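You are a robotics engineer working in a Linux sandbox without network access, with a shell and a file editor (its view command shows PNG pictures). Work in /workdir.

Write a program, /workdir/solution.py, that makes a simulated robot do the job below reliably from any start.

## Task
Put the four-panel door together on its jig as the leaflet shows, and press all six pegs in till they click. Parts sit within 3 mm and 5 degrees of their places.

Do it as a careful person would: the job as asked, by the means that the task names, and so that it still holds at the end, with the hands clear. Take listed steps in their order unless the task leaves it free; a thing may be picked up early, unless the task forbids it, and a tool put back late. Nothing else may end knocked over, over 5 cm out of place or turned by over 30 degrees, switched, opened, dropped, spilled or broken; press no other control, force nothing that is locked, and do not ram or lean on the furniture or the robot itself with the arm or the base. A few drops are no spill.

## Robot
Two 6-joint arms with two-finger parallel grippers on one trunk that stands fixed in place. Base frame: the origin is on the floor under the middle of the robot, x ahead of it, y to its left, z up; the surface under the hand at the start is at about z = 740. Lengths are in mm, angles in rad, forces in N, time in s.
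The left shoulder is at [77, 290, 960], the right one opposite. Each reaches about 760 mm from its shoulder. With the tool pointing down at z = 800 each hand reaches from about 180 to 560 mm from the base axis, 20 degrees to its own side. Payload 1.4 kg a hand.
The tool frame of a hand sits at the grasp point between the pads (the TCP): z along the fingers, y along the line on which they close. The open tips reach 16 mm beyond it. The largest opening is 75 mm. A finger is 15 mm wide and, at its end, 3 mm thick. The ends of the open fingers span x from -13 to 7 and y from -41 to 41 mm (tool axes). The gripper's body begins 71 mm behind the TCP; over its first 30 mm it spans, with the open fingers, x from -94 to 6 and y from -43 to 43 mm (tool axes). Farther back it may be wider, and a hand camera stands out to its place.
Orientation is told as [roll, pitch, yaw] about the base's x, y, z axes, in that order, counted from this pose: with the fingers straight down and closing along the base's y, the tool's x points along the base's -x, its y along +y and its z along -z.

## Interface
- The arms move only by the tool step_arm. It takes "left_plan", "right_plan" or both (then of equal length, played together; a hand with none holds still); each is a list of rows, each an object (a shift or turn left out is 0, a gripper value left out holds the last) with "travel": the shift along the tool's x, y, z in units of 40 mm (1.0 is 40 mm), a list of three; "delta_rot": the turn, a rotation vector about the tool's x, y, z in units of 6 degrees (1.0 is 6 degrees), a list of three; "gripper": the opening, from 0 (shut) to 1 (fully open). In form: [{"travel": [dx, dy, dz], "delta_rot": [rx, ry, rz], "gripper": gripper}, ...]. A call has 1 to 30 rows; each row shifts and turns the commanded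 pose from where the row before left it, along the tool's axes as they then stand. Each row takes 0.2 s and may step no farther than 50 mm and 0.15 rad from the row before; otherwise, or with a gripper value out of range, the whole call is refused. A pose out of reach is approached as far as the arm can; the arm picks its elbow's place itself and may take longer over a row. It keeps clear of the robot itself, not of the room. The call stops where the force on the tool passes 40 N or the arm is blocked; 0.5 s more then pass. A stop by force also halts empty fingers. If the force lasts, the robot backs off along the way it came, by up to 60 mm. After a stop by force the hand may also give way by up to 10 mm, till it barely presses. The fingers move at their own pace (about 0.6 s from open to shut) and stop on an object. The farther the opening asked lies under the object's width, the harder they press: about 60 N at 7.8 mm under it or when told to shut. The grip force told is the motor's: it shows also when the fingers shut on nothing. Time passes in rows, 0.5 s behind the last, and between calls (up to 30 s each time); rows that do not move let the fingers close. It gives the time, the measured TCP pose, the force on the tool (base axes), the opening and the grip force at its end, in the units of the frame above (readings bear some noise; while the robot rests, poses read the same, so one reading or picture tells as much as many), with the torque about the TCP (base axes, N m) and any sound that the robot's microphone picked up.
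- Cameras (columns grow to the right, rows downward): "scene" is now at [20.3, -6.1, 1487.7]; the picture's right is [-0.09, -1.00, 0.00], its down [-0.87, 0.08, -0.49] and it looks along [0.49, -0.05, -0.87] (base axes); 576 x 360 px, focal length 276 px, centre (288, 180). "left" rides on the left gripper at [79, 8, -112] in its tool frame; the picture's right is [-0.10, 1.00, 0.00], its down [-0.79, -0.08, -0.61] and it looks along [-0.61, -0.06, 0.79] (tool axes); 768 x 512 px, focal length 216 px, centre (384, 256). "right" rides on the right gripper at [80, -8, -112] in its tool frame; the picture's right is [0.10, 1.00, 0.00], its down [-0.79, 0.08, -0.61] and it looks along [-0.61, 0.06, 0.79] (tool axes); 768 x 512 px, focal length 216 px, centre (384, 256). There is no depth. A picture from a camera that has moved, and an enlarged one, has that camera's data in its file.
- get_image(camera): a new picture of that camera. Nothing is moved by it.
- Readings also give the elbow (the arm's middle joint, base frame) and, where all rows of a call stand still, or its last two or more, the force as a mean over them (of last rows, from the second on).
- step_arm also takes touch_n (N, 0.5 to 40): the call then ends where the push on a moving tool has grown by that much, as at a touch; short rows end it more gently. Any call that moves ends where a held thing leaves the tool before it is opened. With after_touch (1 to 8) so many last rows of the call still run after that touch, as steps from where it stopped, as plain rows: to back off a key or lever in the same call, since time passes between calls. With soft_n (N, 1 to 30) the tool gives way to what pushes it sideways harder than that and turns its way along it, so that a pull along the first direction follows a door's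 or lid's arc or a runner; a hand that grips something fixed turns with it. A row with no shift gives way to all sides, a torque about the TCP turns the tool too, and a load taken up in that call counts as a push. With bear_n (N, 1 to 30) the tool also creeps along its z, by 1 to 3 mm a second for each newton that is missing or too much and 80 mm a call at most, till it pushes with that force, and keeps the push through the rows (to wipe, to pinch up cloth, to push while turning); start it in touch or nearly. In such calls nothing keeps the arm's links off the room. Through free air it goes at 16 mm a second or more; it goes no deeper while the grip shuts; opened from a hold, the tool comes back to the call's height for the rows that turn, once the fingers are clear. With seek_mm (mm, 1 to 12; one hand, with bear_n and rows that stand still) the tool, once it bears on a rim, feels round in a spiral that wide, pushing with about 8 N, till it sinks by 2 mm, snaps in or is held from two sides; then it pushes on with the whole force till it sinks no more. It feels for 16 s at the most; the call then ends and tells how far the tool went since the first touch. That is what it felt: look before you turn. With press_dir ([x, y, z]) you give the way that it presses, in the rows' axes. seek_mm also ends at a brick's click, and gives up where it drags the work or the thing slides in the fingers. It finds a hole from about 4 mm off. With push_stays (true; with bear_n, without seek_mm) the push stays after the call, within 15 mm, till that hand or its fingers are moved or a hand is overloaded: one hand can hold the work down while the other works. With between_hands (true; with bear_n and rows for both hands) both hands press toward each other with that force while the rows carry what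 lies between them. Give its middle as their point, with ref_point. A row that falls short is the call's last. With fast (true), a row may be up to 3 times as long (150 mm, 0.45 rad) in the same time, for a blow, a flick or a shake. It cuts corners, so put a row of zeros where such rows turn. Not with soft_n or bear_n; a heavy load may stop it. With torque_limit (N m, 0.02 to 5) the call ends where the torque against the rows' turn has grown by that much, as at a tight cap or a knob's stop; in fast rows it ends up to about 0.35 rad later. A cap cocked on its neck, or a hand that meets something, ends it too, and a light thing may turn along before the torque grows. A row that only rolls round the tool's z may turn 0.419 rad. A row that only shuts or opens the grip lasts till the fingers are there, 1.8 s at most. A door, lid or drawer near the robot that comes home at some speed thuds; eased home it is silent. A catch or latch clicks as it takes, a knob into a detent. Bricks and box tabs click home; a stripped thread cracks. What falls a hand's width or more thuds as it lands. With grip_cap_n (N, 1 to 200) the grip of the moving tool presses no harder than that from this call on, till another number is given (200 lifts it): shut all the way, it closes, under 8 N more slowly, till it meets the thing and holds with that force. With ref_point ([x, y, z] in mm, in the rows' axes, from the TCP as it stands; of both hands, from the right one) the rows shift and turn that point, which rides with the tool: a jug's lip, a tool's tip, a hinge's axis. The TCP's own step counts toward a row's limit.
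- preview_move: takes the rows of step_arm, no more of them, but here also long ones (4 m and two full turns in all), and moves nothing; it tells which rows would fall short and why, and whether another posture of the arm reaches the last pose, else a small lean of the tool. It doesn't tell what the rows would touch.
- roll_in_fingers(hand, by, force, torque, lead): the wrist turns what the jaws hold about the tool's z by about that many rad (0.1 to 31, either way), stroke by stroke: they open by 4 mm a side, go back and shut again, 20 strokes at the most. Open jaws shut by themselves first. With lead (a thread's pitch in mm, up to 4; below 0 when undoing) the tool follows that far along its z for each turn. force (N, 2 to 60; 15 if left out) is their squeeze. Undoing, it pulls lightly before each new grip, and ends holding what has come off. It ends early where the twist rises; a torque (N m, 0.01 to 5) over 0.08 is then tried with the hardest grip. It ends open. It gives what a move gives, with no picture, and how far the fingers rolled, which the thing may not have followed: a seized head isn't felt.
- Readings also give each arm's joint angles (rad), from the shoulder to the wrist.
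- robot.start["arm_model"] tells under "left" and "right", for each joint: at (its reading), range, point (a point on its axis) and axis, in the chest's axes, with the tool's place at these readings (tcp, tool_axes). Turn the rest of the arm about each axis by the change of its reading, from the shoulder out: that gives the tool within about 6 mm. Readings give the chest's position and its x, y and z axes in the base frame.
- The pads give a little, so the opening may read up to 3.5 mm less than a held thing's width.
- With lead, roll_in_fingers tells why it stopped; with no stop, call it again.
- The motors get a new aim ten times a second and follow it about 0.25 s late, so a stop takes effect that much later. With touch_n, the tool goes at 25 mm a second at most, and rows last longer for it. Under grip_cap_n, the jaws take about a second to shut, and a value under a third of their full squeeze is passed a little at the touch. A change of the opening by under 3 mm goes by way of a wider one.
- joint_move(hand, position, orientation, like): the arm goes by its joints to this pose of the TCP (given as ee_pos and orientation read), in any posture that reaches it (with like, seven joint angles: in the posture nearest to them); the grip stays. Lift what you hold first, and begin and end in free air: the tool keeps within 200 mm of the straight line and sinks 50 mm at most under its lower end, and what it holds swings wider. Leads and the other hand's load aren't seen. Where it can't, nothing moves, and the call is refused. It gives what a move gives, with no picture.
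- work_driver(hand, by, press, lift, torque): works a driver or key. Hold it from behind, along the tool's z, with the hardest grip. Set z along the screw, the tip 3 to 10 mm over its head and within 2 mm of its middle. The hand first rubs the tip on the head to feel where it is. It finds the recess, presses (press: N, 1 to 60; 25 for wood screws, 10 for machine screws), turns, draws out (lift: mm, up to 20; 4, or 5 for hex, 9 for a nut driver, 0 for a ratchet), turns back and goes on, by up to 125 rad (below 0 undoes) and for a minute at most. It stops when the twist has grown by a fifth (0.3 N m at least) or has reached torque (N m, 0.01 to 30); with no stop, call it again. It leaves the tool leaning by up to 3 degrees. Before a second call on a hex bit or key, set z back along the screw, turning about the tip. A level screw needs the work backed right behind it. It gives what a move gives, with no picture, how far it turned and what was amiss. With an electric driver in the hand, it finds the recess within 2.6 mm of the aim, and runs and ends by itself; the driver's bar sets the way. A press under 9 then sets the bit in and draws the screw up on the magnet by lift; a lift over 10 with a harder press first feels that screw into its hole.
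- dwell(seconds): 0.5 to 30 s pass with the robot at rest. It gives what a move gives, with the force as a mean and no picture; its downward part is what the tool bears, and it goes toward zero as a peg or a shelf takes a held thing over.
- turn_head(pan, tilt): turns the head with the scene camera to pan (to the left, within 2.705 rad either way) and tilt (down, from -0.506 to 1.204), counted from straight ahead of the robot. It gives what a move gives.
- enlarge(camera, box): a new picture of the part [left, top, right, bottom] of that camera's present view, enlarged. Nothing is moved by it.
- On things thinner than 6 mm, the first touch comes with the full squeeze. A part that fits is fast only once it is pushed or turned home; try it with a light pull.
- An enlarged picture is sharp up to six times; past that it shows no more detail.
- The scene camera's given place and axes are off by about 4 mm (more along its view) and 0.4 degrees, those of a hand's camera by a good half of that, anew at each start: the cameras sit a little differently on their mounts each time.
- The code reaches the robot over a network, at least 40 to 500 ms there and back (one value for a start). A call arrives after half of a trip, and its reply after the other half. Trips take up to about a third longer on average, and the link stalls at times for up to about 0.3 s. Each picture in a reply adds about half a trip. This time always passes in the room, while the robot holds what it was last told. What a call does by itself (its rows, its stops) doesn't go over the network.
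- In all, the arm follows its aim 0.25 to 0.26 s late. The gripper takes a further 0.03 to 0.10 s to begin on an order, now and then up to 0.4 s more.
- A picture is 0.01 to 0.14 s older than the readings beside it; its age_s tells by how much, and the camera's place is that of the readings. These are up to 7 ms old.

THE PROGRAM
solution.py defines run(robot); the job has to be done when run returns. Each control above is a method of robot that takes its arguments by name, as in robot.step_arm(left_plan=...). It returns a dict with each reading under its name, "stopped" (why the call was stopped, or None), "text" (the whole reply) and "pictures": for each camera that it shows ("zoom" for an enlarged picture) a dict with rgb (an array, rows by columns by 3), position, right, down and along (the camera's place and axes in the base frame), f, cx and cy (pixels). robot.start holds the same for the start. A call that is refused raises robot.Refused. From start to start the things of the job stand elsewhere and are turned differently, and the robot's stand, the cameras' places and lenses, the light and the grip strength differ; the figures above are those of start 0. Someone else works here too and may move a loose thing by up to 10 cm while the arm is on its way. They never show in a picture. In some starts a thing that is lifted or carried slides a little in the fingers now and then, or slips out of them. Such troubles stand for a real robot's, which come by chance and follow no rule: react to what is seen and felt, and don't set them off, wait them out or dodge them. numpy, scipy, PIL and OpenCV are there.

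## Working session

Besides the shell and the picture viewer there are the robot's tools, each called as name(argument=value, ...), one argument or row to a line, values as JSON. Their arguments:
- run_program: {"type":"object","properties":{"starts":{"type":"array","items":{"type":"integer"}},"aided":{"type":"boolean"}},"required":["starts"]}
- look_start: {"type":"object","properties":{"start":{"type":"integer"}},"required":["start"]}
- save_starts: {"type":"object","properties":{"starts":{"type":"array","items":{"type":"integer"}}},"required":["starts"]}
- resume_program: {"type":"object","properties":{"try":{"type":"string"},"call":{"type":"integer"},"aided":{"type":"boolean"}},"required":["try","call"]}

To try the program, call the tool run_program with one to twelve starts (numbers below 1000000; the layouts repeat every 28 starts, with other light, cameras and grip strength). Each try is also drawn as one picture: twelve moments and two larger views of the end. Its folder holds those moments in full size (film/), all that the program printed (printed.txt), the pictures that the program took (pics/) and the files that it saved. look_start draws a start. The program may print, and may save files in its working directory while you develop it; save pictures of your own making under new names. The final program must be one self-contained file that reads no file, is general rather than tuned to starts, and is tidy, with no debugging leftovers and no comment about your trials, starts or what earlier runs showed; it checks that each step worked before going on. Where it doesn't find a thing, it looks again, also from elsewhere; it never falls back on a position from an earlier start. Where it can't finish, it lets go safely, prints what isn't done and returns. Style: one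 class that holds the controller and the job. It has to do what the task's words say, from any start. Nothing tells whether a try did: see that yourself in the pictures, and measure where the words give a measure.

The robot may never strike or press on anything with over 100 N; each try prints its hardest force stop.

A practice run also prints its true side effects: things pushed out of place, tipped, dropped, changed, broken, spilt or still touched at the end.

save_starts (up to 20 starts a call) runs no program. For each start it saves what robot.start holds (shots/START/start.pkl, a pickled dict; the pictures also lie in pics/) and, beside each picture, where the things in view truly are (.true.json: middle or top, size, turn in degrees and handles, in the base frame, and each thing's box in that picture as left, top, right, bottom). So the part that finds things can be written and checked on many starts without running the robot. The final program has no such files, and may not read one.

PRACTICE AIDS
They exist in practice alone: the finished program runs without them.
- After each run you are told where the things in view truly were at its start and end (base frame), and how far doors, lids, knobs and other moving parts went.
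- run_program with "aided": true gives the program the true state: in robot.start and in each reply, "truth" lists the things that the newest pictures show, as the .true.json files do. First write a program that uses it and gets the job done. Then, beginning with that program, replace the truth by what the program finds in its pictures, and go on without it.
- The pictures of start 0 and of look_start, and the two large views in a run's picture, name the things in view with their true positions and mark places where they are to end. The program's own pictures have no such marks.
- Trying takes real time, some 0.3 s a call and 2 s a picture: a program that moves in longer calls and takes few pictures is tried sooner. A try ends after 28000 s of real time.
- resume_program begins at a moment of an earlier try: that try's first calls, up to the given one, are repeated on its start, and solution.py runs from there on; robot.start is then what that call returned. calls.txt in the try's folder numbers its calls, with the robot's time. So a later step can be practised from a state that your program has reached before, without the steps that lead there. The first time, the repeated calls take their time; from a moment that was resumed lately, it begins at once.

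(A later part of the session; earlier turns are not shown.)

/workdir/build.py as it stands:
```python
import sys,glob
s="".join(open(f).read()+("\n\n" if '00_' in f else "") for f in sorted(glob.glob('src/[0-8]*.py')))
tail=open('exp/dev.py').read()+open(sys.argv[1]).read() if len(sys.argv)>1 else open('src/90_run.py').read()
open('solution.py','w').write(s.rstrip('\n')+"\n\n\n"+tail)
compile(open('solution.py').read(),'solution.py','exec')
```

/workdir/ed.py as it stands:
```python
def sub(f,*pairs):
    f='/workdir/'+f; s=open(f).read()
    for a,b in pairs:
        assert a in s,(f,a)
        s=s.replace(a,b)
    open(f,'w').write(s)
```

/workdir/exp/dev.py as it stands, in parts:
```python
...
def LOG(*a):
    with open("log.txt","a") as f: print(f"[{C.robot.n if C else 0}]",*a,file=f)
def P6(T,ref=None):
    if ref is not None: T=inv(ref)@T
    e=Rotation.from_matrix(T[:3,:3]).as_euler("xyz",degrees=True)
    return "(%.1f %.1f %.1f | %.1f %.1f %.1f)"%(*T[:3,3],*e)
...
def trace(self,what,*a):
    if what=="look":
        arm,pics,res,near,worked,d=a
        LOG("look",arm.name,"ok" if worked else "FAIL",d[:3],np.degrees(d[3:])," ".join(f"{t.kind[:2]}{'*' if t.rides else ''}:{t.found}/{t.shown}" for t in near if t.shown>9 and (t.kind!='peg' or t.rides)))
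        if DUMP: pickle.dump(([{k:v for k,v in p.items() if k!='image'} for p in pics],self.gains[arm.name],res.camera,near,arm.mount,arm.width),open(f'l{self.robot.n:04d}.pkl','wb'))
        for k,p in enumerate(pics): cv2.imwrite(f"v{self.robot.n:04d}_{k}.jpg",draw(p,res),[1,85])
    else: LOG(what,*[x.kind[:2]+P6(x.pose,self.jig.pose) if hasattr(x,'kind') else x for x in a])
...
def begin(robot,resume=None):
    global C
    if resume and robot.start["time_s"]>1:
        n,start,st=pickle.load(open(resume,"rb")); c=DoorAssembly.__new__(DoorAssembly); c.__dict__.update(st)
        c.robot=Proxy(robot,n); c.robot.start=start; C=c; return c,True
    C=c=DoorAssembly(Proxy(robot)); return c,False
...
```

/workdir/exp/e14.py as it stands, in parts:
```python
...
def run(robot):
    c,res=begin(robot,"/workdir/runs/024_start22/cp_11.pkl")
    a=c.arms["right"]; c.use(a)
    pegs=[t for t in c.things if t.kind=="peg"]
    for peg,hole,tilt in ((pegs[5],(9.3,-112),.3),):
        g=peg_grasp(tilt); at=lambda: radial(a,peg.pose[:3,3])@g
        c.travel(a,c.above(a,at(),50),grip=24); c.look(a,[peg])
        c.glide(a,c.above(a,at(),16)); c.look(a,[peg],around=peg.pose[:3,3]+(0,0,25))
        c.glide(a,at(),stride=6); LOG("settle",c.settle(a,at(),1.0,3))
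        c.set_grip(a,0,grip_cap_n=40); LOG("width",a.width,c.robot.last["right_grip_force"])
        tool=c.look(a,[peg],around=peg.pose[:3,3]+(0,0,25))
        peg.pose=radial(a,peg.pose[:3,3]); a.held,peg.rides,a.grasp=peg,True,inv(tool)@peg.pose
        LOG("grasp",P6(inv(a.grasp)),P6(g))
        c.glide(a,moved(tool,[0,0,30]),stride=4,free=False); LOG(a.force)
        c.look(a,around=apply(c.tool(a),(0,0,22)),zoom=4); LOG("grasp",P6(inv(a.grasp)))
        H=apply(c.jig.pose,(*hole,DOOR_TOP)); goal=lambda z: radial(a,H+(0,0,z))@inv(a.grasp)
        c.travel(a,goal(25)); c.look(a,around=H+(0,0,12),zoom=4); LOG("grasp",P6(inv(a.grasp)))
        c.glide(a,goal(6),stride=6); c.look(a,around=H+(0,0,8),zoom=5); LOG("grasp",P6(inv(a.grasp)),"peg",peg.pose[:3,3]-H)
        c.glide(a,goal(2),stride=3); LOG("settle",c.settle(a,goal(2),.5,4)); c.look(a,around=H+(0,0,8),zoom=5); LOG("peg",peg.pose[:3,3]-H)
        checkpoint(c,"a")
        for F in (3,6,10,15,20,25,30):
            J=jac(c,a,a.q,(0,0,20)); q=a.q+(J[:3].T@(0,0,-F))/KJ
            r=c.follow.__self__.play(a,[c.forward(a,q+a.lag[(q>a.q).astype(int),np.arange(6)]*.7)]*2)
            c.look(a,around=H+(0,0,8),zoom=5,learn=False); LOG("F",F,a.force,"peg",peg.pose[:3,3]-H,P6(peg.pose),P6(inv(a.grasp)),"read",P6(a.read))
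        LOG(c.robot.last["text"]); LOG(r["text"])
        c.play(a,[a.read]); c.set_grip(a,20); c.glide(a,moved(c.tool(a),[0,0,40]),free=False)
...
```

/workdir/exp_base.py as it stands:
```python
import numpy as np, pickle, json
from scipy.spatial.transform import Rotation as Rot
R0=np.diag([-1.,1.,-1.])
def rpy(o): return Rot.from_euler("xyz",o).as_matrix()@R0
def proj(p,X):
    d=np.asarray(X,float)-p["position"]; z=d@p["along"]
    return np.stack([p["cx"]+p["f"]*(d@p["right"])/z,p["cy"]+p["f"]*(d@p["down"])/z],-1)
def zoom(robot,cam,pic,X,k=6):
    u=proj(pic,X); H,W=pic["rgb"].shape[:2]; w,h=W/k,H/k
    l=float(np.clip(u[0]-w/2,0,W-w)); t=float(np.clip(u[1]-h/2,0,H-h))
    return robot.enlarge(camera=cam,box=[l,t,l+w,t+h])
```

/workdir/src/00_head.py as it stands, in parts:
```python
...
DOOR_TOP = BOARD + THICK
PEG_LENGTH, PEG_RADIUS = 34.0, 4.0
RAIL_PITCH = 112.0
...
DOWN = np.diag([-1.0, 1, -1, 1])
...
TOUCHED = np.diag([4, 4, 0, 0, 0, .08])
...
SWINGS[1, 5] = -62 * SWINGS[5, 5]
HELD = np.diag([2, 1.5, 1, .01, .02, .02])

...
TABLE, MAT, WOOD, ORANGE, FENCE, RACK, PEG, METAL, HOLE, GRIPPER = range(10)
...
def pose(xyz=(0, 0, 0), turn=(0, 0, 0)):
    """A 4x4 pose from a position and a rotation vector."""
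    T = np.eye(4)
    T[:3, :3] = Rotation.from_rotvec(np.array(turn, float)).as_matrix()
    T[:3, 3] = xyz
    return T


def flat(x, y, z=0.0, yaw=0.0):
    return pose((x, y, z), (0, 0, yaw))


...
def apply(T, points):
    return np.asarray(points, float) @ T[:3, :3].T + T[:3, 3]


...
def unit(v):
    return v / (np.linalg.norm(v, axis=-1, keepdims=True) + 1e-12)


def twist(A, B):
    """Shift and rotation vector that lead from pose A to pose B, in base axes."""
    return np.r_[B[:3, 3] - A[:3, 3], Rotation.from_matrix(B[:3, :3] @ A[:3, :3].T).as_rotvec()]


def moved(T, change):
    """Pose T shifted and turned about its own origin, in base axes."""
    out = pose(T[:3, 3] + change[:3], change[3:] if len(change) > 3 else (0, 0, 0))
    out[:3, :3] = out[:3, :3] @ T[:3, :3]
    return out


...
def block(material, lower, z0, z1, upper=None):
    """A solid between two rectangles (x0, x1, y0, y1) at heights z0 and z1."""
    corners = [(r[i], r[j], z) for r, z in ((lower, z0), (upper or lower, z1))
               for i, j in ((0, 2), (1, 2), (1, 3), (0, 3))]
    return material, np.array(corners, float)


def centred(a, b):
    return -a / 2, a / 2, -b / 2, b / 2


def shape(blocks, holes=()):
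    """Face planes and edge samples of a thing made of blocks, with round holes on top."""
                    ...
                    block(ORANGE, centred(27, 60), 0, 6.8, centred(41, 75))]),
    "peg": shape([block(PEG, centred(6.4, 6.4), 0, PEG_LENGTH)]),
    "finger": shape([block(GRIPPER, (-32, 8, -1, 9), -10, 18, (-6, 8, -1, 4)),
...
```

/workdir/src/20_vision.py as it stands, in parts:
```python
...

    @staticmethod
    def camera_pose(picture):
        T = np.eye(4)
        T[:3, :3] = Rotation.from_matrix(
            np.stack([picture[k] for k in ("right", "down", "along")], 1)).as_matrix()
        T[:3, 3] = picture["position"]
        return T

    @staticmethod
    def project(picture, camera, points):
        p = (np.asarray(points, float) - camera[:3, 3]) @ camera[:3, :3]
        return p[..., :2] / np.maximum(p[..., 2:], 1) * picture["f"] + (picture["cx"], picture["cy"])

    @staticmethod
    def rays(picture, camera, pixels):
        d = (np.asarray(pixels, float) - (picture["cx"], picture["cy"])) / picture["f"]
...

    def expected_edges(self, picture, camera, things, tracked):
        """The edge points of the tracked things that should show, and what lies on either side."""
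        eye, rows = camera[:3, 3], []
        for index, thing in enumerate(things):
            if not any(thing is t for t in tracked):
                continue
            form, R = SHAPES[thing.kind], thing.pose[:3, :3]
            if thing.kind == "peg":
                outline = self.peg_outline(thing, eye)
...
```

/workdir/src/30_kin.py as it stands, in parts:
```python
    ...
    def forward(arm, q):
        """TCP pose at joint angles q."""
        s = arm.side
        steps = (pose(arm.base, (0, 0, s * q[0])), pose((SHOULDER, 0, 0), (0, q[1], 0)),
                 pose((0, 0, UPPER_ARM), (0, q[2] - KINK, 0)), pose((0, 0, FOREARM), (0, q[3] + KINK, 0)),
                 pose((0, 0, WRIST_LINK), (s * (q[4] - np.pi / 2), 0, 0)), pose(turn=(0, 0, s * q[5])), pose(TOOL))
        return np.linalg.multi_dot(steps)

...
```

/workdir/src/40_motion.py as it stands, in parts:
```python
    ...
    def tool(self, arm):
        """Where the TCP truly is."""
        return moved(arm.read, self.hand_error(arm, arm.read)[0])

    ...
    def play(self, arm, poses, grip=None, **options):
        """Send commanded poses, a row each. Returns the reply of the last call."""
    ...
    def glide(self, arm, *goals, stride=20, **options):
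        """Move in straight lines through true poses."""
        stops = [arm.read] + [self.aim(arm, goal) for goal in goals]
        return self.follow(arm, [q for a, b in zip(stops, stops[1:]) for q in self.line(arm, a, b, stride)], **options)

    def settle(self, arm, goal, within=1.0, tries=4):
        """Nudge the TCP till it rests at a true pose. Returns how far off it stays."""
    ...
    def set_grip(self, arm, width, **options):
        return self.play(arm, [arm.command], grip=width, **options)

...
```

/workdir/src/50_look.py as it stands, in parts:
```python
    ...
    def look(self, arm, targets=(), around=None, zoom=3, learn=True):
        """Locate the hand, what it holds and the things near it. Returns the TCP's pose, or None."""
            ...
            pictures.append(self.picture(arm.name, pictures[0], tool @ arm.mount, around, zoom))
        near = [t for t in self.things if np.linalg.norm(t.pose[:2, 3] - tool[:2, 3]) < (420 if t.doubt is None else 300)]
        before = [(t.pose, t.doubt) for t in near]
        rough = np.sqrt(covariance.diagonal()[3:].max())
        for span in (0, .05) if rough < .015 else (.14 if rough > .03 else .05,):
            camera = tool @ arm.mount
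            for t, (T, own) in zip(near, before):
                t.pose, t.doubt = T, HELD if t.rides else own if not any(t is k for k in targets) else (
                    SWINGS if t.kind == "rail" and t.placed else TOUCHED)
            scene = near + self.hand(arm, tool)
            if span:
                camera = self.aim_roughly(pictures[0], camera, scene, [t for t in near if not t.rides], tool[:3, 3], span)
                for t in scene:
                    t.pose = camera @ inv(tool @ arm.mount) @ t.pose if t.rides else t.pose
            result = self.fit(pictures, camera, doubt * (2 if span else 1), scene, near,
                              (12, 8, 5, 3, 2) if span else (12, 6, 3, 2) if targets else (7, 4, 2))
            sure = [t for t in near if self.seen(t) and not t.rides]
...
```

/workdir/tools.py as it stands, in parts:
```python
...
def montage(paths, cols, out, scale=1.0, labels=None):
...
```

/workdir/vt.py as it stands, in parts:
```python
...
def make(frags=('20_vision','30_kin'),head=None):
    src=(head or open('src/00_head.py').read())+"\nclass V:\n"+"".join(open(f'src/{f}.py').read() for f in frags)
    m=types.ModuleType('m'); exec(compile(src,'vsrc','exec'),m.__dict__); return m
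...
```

```bash
cd /workdir && python3 -c "
from tools import *
r='runs/025_start22/'
montage([r+x+'.jpg' for x in ('v0325_0','v0325_1','v0332_0','v0332_1')],2,'tmp/m.png',.9)"
```

```text
(no output)
```

View /workdir/tmp/m.png

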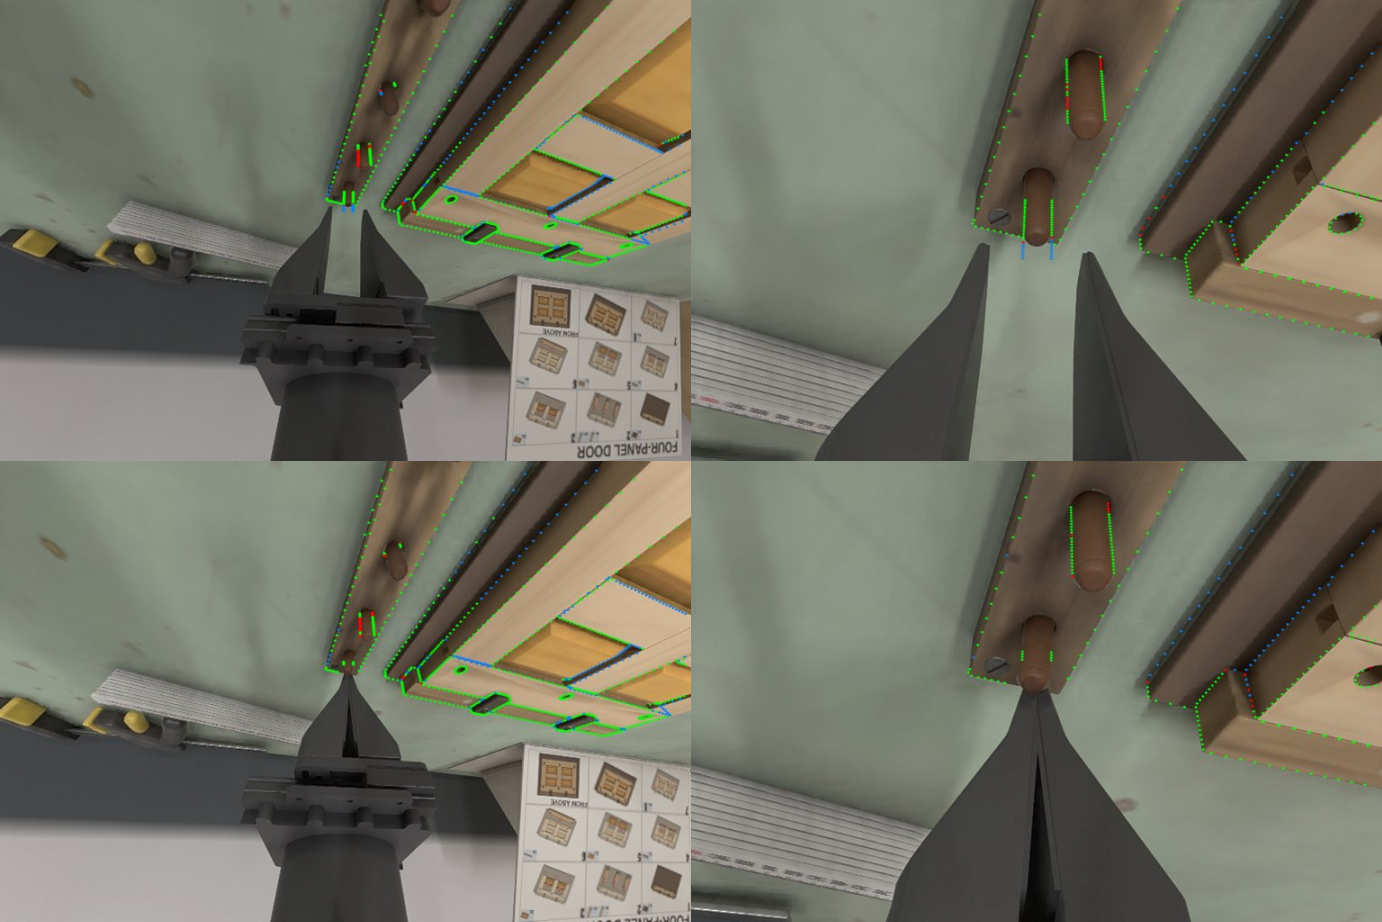

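```bash
cd /workdir && ls runs/025_start22/pics | grep png | head -20 | tr '\n' ' '; python3 -c "
from tools import *
import glob
f=sorted(glob.glob('runs/025_start22/pics/*zoom*.png'))
ims=[cv2.imread(x) for x in f[:3]]
ims=[np.clip(i[20:330,300:560]*1.6,0,255).astype(np.uint8) for i in ims]
montage(ims,3,'tmp/m.png',2.2)"
```

```text
371_left.png 374_right.png 376_right.png 377_zoom.png 384_right.png 385_zoom.png 387_right.png 388_zoom.png 390_right.png 391_zoom.png 393_right.png 394_zoom.png 400_right.png 401_zoom.png 403_right.png 404_zoom.png 406_right.png 407_zoom.png 409_right.png 410_zoom.png 
```

View /workdir/tmp/m.png

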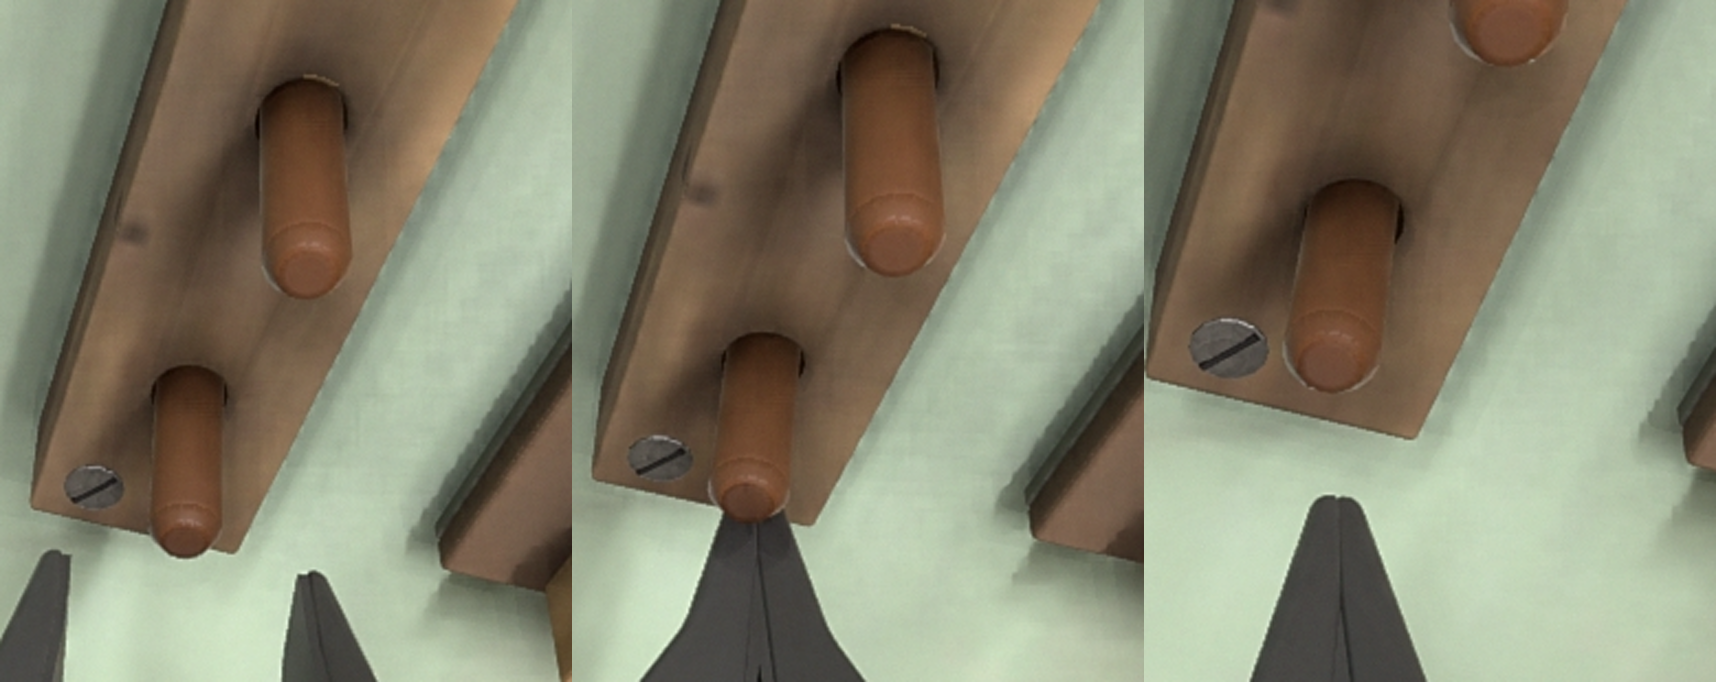

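```bash
cd /workdir && python3 - <<'E'
from ed import sub
s=open('src/20_vision.py').read()
a=s.index('    @staticmethod\n    def peg_outline'); b=s.index('    def expected_edges')
s=s[:a]+'''    @staticmethod
    def peg_outline(peg, eye):
        """Points and directions along both sides of a peg and round its ends."""
        axis, rows = peg.pose[:3, 2], []
        sides = [(h, a) for h in np.arange(4, PEG_LENGTH - 3, 1.3) for a in (0, np.pi)]
        ends = [(h, sign * a) for h, sign in ((PEG_ROUND, -1), (PEG_LENGTH - PEG_ROUND, 1)) for a in np.linspace(.5, 2.64, 11)]
        for height, angle in sides + ends:
            view = unit(peg.pose[:3, 3] + axis * height - eye)
            side = unit(np.cross(axis, view))
            out = side * np.cos(angle) + np.cross(view, side) * np.sin(angle)
            rim = unit(out - axis * (out @ axis)) * (PEG_RADIUS - PEG_ROUND) + out * PEG_ROUND
            rows.append(np.r_[peg.pose[:3, 3] + axis * height + rim, np.cross(view, out)])
        return np.array(rows)

'''+s[b:]
open('src/20_vision.py','w').write(s)
sub('src/00_head.py',('PEG_LENGTH, PEG_RADIUS = 34.0, 4.0','PEG_LENGTH, PEG_RADIUS, PEG_ROUND = 34.0, 4.0, 2.6'),
 ('shape([block(PEG, centred(6.4, 6.4), 0, PEG_LENGTH)])','shape([block(PEG, centred(4.4, 4.4), 1, PEG_LENGTH - 1)])'),
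 ('HELD = np.diag','STANDS = np.diag([1.5, 1.5, 0, 0, 0, 0])\nHELD = np.diag'))
sub('src/50_look.py',('''SWINGS if t.kind == "rail" and t.placed else TOUCHED)''','''SWINGS if t.kind == "rail" and t.placed else STANDS if t.kind == "peg" else TOUCHED)'''))
sub('exp/dev.py',(''' and (t.kind!='peg' or t.rides)''',''))
sub('exp/e14.py',('for F in (3,6,10,15,20,25,30):','for F in (3,6,10,15,20,25):\n            if a.width<3: break'))
E
grep -n "cross(view, side)" src/20_vision.py; python3 build.py exp/e14.py
```

```text
82:            out = side * np.cos(angle) + np.cross(view, side) * np.sin(angle)
```

resume_program(
  try="024_start22",
  call=319,
)

```text
start 22: the program ran to its end; ended at 812 s after 50 calls; force stops 0; side effects: none; picture: runs/026_start22/film.png
truly, at the start (base frame, mm): end rail middle [535.0, 273.0, 749.0], turned 88.0 degrees; lock rail middle [502.0, 481.0, 749.0], turned 62.0 degrees; end rail middle [444.0, 364.0, 749.0], turned -86.0 degrees; short muntin middle [295.0, -58.0, 749.0], turned -30.0 degrees; raised panel middle [326.0, -279.0, 749.0], turned 10.0 degrees; raised panel middle [581.0, -527.0, 749.0], turned 102.0 degrees; short muntin middle [591.0, -282.0, 749.0], turned -67.0 degrees; raised panel middle [444.0, -329.0, 749.0], turned 156.0 degrees; raised panel middle [569.0, -401.0, 749.0], turned -2.0 degrees; loose door stile middle [476.0, 204.0, 749.0], turned -174.0 degrees; walnut peg middle [406.0, -194.0, 761.0], turned -90.0 degrees; walnut peg middle [442.0, -194.0, 761.0], turned -90.0 degrees; walnut peg middle [478.0, -194.0, 761.0], turned -90.0 degrees; walnut peg middle [514.0, -194.0, 761.0], turned -90.0 degrees; walnut peg middle [550.0, -194.0, 761.0], turned -90.0 degrees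; door jig middle [497.0, 0.0, 756.0], turned -90.0 degrees
truly, at the end (base frame, mm): end rail middle [500.0, -113.0, 758.0], turned 91.0 degrees; lock rail middle [500.0, -1.0, 758.0], turned 91.0 degrees; end rail middle [500.0, 111.0, 758.0], turned -89.0 degrees; short muntin middle [501.0, 55.0, 758.0], turned -90.0 degrees; raised panel middle [534.0, -56.0, 758.0], turned 90.0 degrees; raised panel middle [468.0, -57.0, 758.0], turned -89.0 degrees; short muntin middle [501.0, -57.0, 758.0], turned 90.0 degrees; raised panel middle [533.0, 56.0, 758.0], turned -90.0 degrees; raised panel middle [468.0, 55.0, 758.0], turned 90.0 degrees; loose door stile middle [428.0, -2.0, 758.0], turned -90.0 degrees; walnut peg middle [406.0, -194.0, 761.0], turned -90.0 degrees; walnut peg middle [442.0, -194.0, 761.0], turned -90.0 degrees; walnut peg middle [478.0, -194.0, 761.0], turned -90.0 degrees; walnut peg middle [514.0, -194.0, 761.0], turned -90.0 degrees; walnut peg middle [550.0, -194.0, 761.0], turned -90.0 degrees; walnut peg middle [565.0, -112.0, 769.0], turned -82.0 degrees
```

```bash
cd /workdir && cut -c1-230 runs/026_start22/log.txt | sed 's/ mu:.*//' | head -42; python3 -c "
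from tools import *
import glob
f=sorted(glob.glob('runs/026_start22/v*_1.jpg'))
montage([cv2.imread(x)[60:460,180:600] for x in f],4,'tmp/m.png',.9,[x[-11:] for x in f])"
```

```text
[322] look right ok [1.4 0.4 1.2] [ 0.1  0.2 -0. ] ji:355/393 ra:43/43 pe:36/49 pe:37/49 pe:41/47 ra:46/49 ra:16/17
[325] look right ok [-0.2 -0.4 -0.1] [-0.1  0.  -0.1] ji:449/511 ra:76/76 pe:25/30 pe:34/49 pe:80/94 pe:89/94 ra:47/61 ra:11/11
[329] settle 3.4104811087995643
[330] width 6.6 47.9
[332] look right ok [ 0.2 -0.  -0.2] [-0. -0.  0.] ji:425/495 ra:57/57 pe:43/50 pe:47/57 pe:74/94 pe:13/16 ra:38/57 ra:11/11
[332] grasp (-2.5 0.5 35.5 | 179.9 16.9 179.9) (-1.9 0.0 37.8 | 180.0 17.2 180.0)
[333] [-0.5 -0.3 -0.8]
[335] look right ok [-0.   0.5 -0.8] [-0.1  0.   0.1] ji:395/473 ra:61/61 pe:48/51 pe:39/49 pe:84/91 pe*:34/50 ra:38/57 ra:13/13
[335] grasp (-3.3 0.4 35.4 | 179.9 16.8 179.9)
[338] look right ok [0.3 0.3 0.7] [ 0.  0. -0.] ji:480/504 ra:51/51 pe:42/49 pe:43/49 pe*:44/50 ra:69/70 ra:23/24 ra:33/34
[338] grasp (-3.6 0.0 35.6 | 180.0 16.8 179.9)
[341] look right ok [-0.5  0.5 -0.7] [ 0.1  0.2 -0. ] ji:383/412 ra:45/45 pe:43/49 pe:40/47 pe*:45/58 ra:69/70 ra:23/24 ra:34/36
[341] grasp (-1.2 0.3 36.2 | 179.9 16.7 179.9) peg [-3.3 -0.9  1.9]
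[346] settle 1.9114862365426337
[348] look right ok [ 0.  -0.2 -0. ] [-0.  -0.   0.1] ji:392/428 ra:46/46 pe:46/49 pe:37/47 pe*:56/68 ra:65/69 ra:24/27 ra:34/35
[348] peg [-1.2 -1.  -0.4]
[348] checkpoint a t=775
[351] look right ok [ 0.5 -0.2  0.1] [ 0.  -0.1 -0. ] ji:369/402 ra:47/47 pe:41/49 pe:45/47 pe*:29/42 ra:68/69 ra:23/24 ra:34/35
[351] F 3 [2.  0.9 0.9] peg [-3.6 -1.5 -6. ] (562.7 -113.5 759.8 | 0.1 0.7 20.0) (0.1 0.2 36.8 | 179.9 16.9 179.9) read (561.8 -112.3 797.7 | -178.2 16.0 -158.5)
[354] look right ok [ 1.3 -0.2  0.9] [ 0.1 -0.2 -0.1] ji:338/366 ra:49/49 pe:39/49 pe:40/47 pe*:6/14 ra:67/68 ra:24/27 ra:32/33
[354] F 6 [2.4 0.9 2.4] peg [ -4.7  -1.4 -16.1] (561.6 -113.4 749.7 | 0.2 0.8 20.0) (0.1 0.2 36.8 | 179.9 16.9 179.9) read (561.1 -111.3 787.7 | -178.3 16.0 -158.5)
[357] look right ok [2.2 0.  2.6] [ 0.1 -0.4 -0.1] ji:336/365 ra:49/49 pe:34/49 pe:39/47 ra:65/66 ra:23/24 ra:32/32
[357] F 10 [-1.5 -1.  11.5] peg [ -5.6  -1.6 -18.1] (560.7 -113.6 747.7 | 0.3 0.8 20.0) (0.1 0.2 36.8 | 179.9 16.9 179.9) read (560.5 -112.2 785.8 | -178.4 16.0 -158.6)
[360] look right ok [ 2.8 -0.1  3.2] [ 0.1 -0.5 -0.1] ji:336/364 ra:49/49 pe:33/49 pe:32/47 pe*:6/14 ra:63/64 ra:24/25 ra:32/33
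[360] F 15 [ 0.8  0.3 17.5] peg [ -6.4  -1.5 -18.7] (559.9 -113.5 747.1 | 0.4 0.9 20.0) (0.1 0.2 36.8 | 179.9 16.9 179.9) read (559.9 -112.4 785.2 | -178.5 15.9 -158.7)
[363] look right ok [4.  0.3 5.5] [ 0.1 -1.  -0.3] ji:322/363 ra:50/50 pe:6/27 pe:10/49 pe:31/47 pe*:5/14 ra:64/67 ra:22/22 ra:32/33
[363] F 20 [ 1.1  0.5 20.9] peg [ -8.8  -1.9 -20.7] (557.5 -113.9 745.1 | 0.5 1.1 19.8) (0.1 0.2 36.8 | 179.9 16.9 179.9) read (557.6 -112.6 783.1 | -178.6 15.7 -158.9)
[366] look right ok [6.  0.8 6.9] [ 0.2 -1.5 -0.3] ji:340/361 ra:50/50 pe:1/26 pe:35/49 pe:35/47 ra:61/65 ra:24/33 ra:31/33
[366] F 25 [ 1.5  0.1 23.8] peg [-10.6  -2.3 -22.3] (555.7 -114.3 743.5 | 0.5 1.4 19.6) (0.1 0.2 36.8 | 179.9 16.9 179.9) read (555.9 -112.5 781.5 | -178.7 15.4 -159.1)
[366] 5.00 times; it has an f, cx and cy of its own
[366] time_s: 799.5
left_ee_pos: [186.4, 514.7, 1000.1]
left_orientation: [-0.023, 0.01, -0.021]
left_wrist_force: [0.9, 0.9, 0.1]
left_moment: [0.01, 0.01, -0.01]
left_gripper_width: 75.0
left_grip_force: 0.1
left_joint angles: [-0.901, 0.028, 0.0, 1.721, 1.417, 1.566, -0.922]
left_elbow: [78.5, 321.5, 1225.3]
right_ee_pos: [555.9, -112.5, 781.5]
right_orientation: [-0.023, -0.269, 0.365]
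right_wrist_force: [1.5, 0.1, 23.8]
```

View /workdir/tmp/m.png

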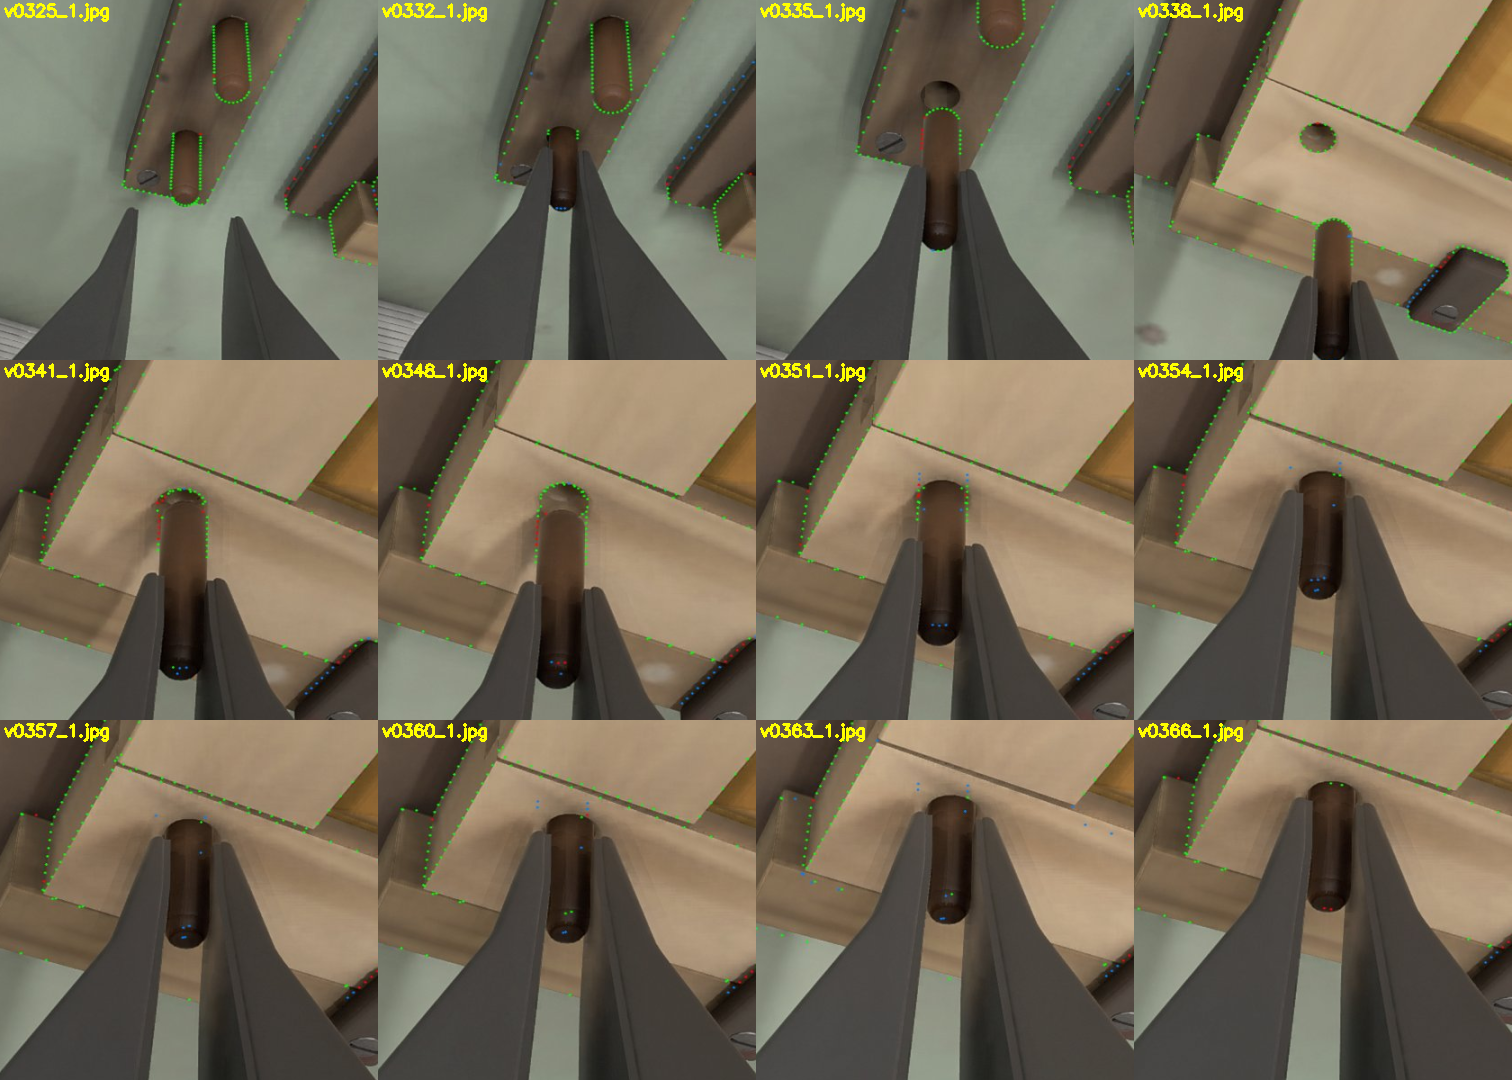

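```bash
cd /workdir && grep -i -c click runs/026_start22/log.txt; tail -8 runs/026_start22/log.txt; grep -n "" runs/026_start22/calls.txt | sed -n 346,352p; cat > exp/e15.py <<'E'
KJ=np.array([80,80,80,10,10,10.])*1e3
def peg_grasp(tilt,h=PEG_LENGTH-4):
    T=pose(turn=(0,-tilt,0))@DOWN
    return moved(T,(0,0,h)-apply(T,(.5,0,8)))
def radial(a,p): return flat(*p,np.arctan2(*(p[:2]-a.base[:2])[::-1]))
def jac(c,a,q,point):
    h=c.forward(a,q)@pose(point)
    return np.array([twist(h,c.forward(a,q+d)@pose(point)) for d in np.eye(6)*1e-4]).T*1e4
def run(robot):
    c,res=begin(robot,"/workdir/runs/026_start22/cp_a.pkl")
    a=c.arms["right"]; peg=a.held
    H=apply(c.jig.pose,(9.3,-112,DOOR_TOP))
    def press(F):
        J=jac(c,a,a.q,(0,0,20)); q=a.q+(J[:3].T@(0,0,-F))/KJ
        r=c.play(a,[c.forward(a,q+a.lag[(q>a.q).astype(int),np.arange(6)]*.7)]*2)
        LOG("F",F,a.force,P6(a.read),a.width,r["text"].split("head pan")[1].replace("\n"," | "))
    press(3); press(5)
    c.set_grip(a,16); a.held=None; peg.rides=False; peg.pose=radial(a,H+(0,0,-13))
    peg.doubt=np.diag([.3,.3,4,0,0,0])
    c.glide(a,peg.pose@peg_grasp(.3,50),stride=5,free=False)
    c.look(a,around=H+(0,0,8),zoom=5); LOG("peg",peg.pose[:3,3]-H)
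    g=peg.pose@peg_grasp(.3,33)
    c.glide(a,g,stride=4); LOG("settle",c.settle(a,g,1,4)); c.set_grip(a,0,grip_cap_n=200)
    t=c.look(a,around=H+(0,0,8),zoom=5); LOG("grasp",P6(t,peg.pose))
    for F in (5,10,14,18,22,26,30,34):
        press(F); c.look(a,around=H+(0,0,8),zoom=5,learn=False); LOG("peg",peg.pose[:3,3]-H)
    c.play(a,[a.read]); c.set_grip(a,20); c.glide(a,moved(c.tool(a),[0,0,40]),free=False)
    c.look(a,around=H+(0,0,8),zoom=5); LOG("peg",peg.pose[:3,3]-H)
DUMP=False
E
python3 build.py exp/e15.py
```

```text
0
right_gripper_width: 6.6
right_grip_force: 47.4
right_joint angles: [0.368, 1.145, 0.0, 0.841, 0.887, 1.593, 0.003]
right_elbow: [301.5, -204.6, 1066.1]
right joints allow a turn about the tool's z of: [2.094, -2.094]
chest position: [-0.5, 0.1, 960.1]
chest axes: [[1.0, 0.0, 0.0005], [0.0, 1.0, -0.0001], [-0.0005, 0.0001, 1.0]]
head pan, tilt: [0.115, 1.199]
346:346 775.0 s step_arm
347:347 775.5 s get_image
348:348 776.2 s enlarge
349:349 779.2 s step_arm
350:350 779.7 s get_image
351:351 780.4 s enlarge
352:352 783.5 s step_arm
```

resume_program(
  try="026_start22",
  call=348,
)

```text
start 22: the program ran to its end; ended at 837 s after 43 calls; force stops 0; side effects: none; picture: runs/027_start22/film.png
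truly, at the start (base frame, mm): end rail middle [535.0, 273.0, 749.0], turned 88.0 degrees; lock rail middle [502.0, 481.0, 749.0], turned 62.0 degrees; end rail middle [444.0, 364.0, 749.0], turned -86.0 degrees; short muntin middle [295.0, -58.0, 749.0], turned -30.0 degrees; raised panel middle [326.0, -279.0, 749.0], turned 10.0 degrees; raised panel middle [581.0, -527.0, 749.0], turned 102.0 degrees; short muntin middle [591.0, -282.0, 749.0], turned -67.0 degrees; raised panel middle [444.0, -329.0, 749.0], turned 156.0 degrees; raised panel middle [569.0, -401.0, 749.0], turned -2.0 degrees; loose door stile middle [476.0, 204.0, 749.0], turned -174.0 degrees; walnut peg middle [406.0, -194.0, 761.0], turned -90.0 degrees; walnut peg middle [442.0, -194.0, 761.0], turned -90.0 degrees; walnut peg middle [478.0, -194.0, 761.0], turned -90.0 degrees; walnut peg middle [514.0, -194.0, 761.0], turned -90.0 degrees; walnut peg middle [550.0, -194.0, 761.0], turned -90.0 degrees; door jig middle [497.0, 0.0, 756.0], turned -90.0 degrees
truly, at the end (base frame, mm): end rail middle [499.0, -113.0, 758.0], turned 91.0 degrees; lock rail middle [500.0, -1.0, 758.0], turned 91.0 degrees; end rail middle [500.0, 111.0, 758.0], turned -89.0 degrees; short muntin middle [501.0, 55.0, 758.0], turned -90.0 degrees; raised panel middle [534.0, -56.0, 758.0], turned 90.0 degrees; raised panel middle [468.0, -57.0, 758.0], turned -89.0 degrees; short muntin middle [501.0, -57.0, 758.0], turned 90.0 degrees; raised panel middle [533.0, 56.0, 758.0], turned -90.0 degrees; raised panel middle [468.0, 55.0, 758.0], turned 90.0 degrees; loose door stile middle [428.0, -2.0, 758.0], turned -90.0 degrees; walnut peg middle [406.0, -194.0, 761.0], turned -90.0 degrees; walnut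 peg middle [442.0, -194.0, 761.0], turned -90.0 degrees; walnut peg middle [478.0, -194.0, 761.0], turned -90.0 degrees; walnut peg middle [514.0, -194.0, 761.0], turned -90.0 degrees; walnut peg middle [550.0, -194.0, 761.0], turned -90.0 degrees; walnut peg middle [565.0, -112.0, 769.0], turned -81.0 degrees
```

```bash
cd /workdir && cut -c1-230 runs/027_start22/log.txt | sed 's/ ji:.*//' ; python3 -c "
from tools import *
import glob
f=sorted(glob.glob('runs/027_start22/v*_1.jpg'))
montage([cv2.imread(x)[60:460,180:600] for x in f],4,'tmp/m.png',.8,[x[-11:] for x in f])"
```

```text
[349] F 3 [0.6 0.4 0.6] (561.5 -112.2 800.1 | -178.3 15.9 -158.4) 6.6 , tilt: [0.115, 1.199]
[350] F 5 [ 1.6 -0.1  1. ] (560.4 -111.8 791.2 | -178.3 16.0 -158.4) 6.6 , tilt: [0.115, 1.199]
[354] look right ok [ 0.1 -0.2 -0.5] [ 0.   0.1 -0. ]
[354] peg [  0.    0.1 -13.4]
[359] settle 1.8386598741129108
[362] look right ok [ 0.5 -0.5 -0. ] [-0.  0. -0.]
[362] grasp (-2.9 -0.0 40.4 | 180.0 17.0 -180.0)
[363] F 5 [ 0.6 -1.   2.3] (560.9 -111.1 793.2 | -178.2 16.6 -158.2) 6.2 , tilt: [0.115, 1.199]
[365] look right ok [0.9 0.1 1.4] [-0.  -0.1  0. ]
[365] peg [ -0.    0.1 -13.6]
[366] F 10 [ 1.6 -0.1 10.2] (560.9 -111.5 791.5 | -178.2 16.4 -158.3) 6.2 , tilt: [0.115, 1.199] | heard: snap
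[368] look right ok [1.6 0.1 2.2] [ 0.  -0.3 -0. ]
[368] peg [  0.    0.1 -14. ]
[369] F 14 [ 0.5  0.2 13. ] (560.5 -111.9 790.4 | -178.3 16.3 -158.3) 6.2 , tilt: [0.115, 1.199]
[371] look right ok [2.2 0.3 3.2] [ 0.  -0.5 -0. ]
[371] peg [  0.   0. -14.]
[372] F 18 [ 0.3 -0.3 17.7] (559.3 -112.4 789.5 | -178.5 16.1 -158.6) 6.2 , tilt: [0.115, 1.199]
[374] look right ok [3.4 0.7 4.3] [ 0.1 -0.6 -0. ]
[374] peg [  0.1  -0.  -14.4]
[375] F 22 [-0.5 -0.1 22. ] (558.0 -112.2 788.5 | -178.6 15.7 -158.7) 6.2 , tilt: [0.115, 1.199]
[377] look right ok [4.2 0.6 5.3] [ 0.2 -0.9 -0.1]
[377] peg [  0.1  -0.  -14.3]
[378] F 26 [-0.5 -0.5 27.3] (556.3 -112.3 786.3 | -178.7 15.5 -158.8) 6.2 , tilt: [0.115, 1.199]
[380] look right ok [5.7 1.1 7.4] [ 0.3 -1.6 -0.3]
[380] peg [  0.1   0.  -14.2]
[381] STOPPED stopped in row 2 (right hand): the arm was blocked; the commanded pose is now the measured one
[381] F 30 [0.8 0.8 4. ] (561.9 -111.3 791.9 | -178.5 16.8 -159.0) 6.2 , tilt: [0.115, 1.199] | stops so far: 1 | stopped in row 2 (right hand): the arm was blocked; the commanded pose is now the measured one
[383] look right ok [ 0.9 -0.7  1.1] [ 0.  -0.1 -0.2]
[383] peg [  0.1  -0.  -14.2]
[384] STOPPED stopped in row 5 (right hand): the arm was blocked; the commanded pose is now the measured one
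[384] F 34 [-0.9 -1.1  3.4] (561.6 -111.4 791.5 | -178.9 17.4 -159.1) 6.2 , tilt: [0.115, 1.199] | stops so far: 2 | stopped in row 5 (right hand): the arm was blocked; the commanded pose is now the measured one
[386] look right ok [ 0.9 -0.6  1.3] [ 0.1 -0.1 -0.1]
[386] peg [  0.1  -0.  -14.4]
[391] look right ok [ 0.2  0.1 -0.3] [-0.1 -0.  -0.1]
[391] peg [  0.1  -0.  -14.6]
```

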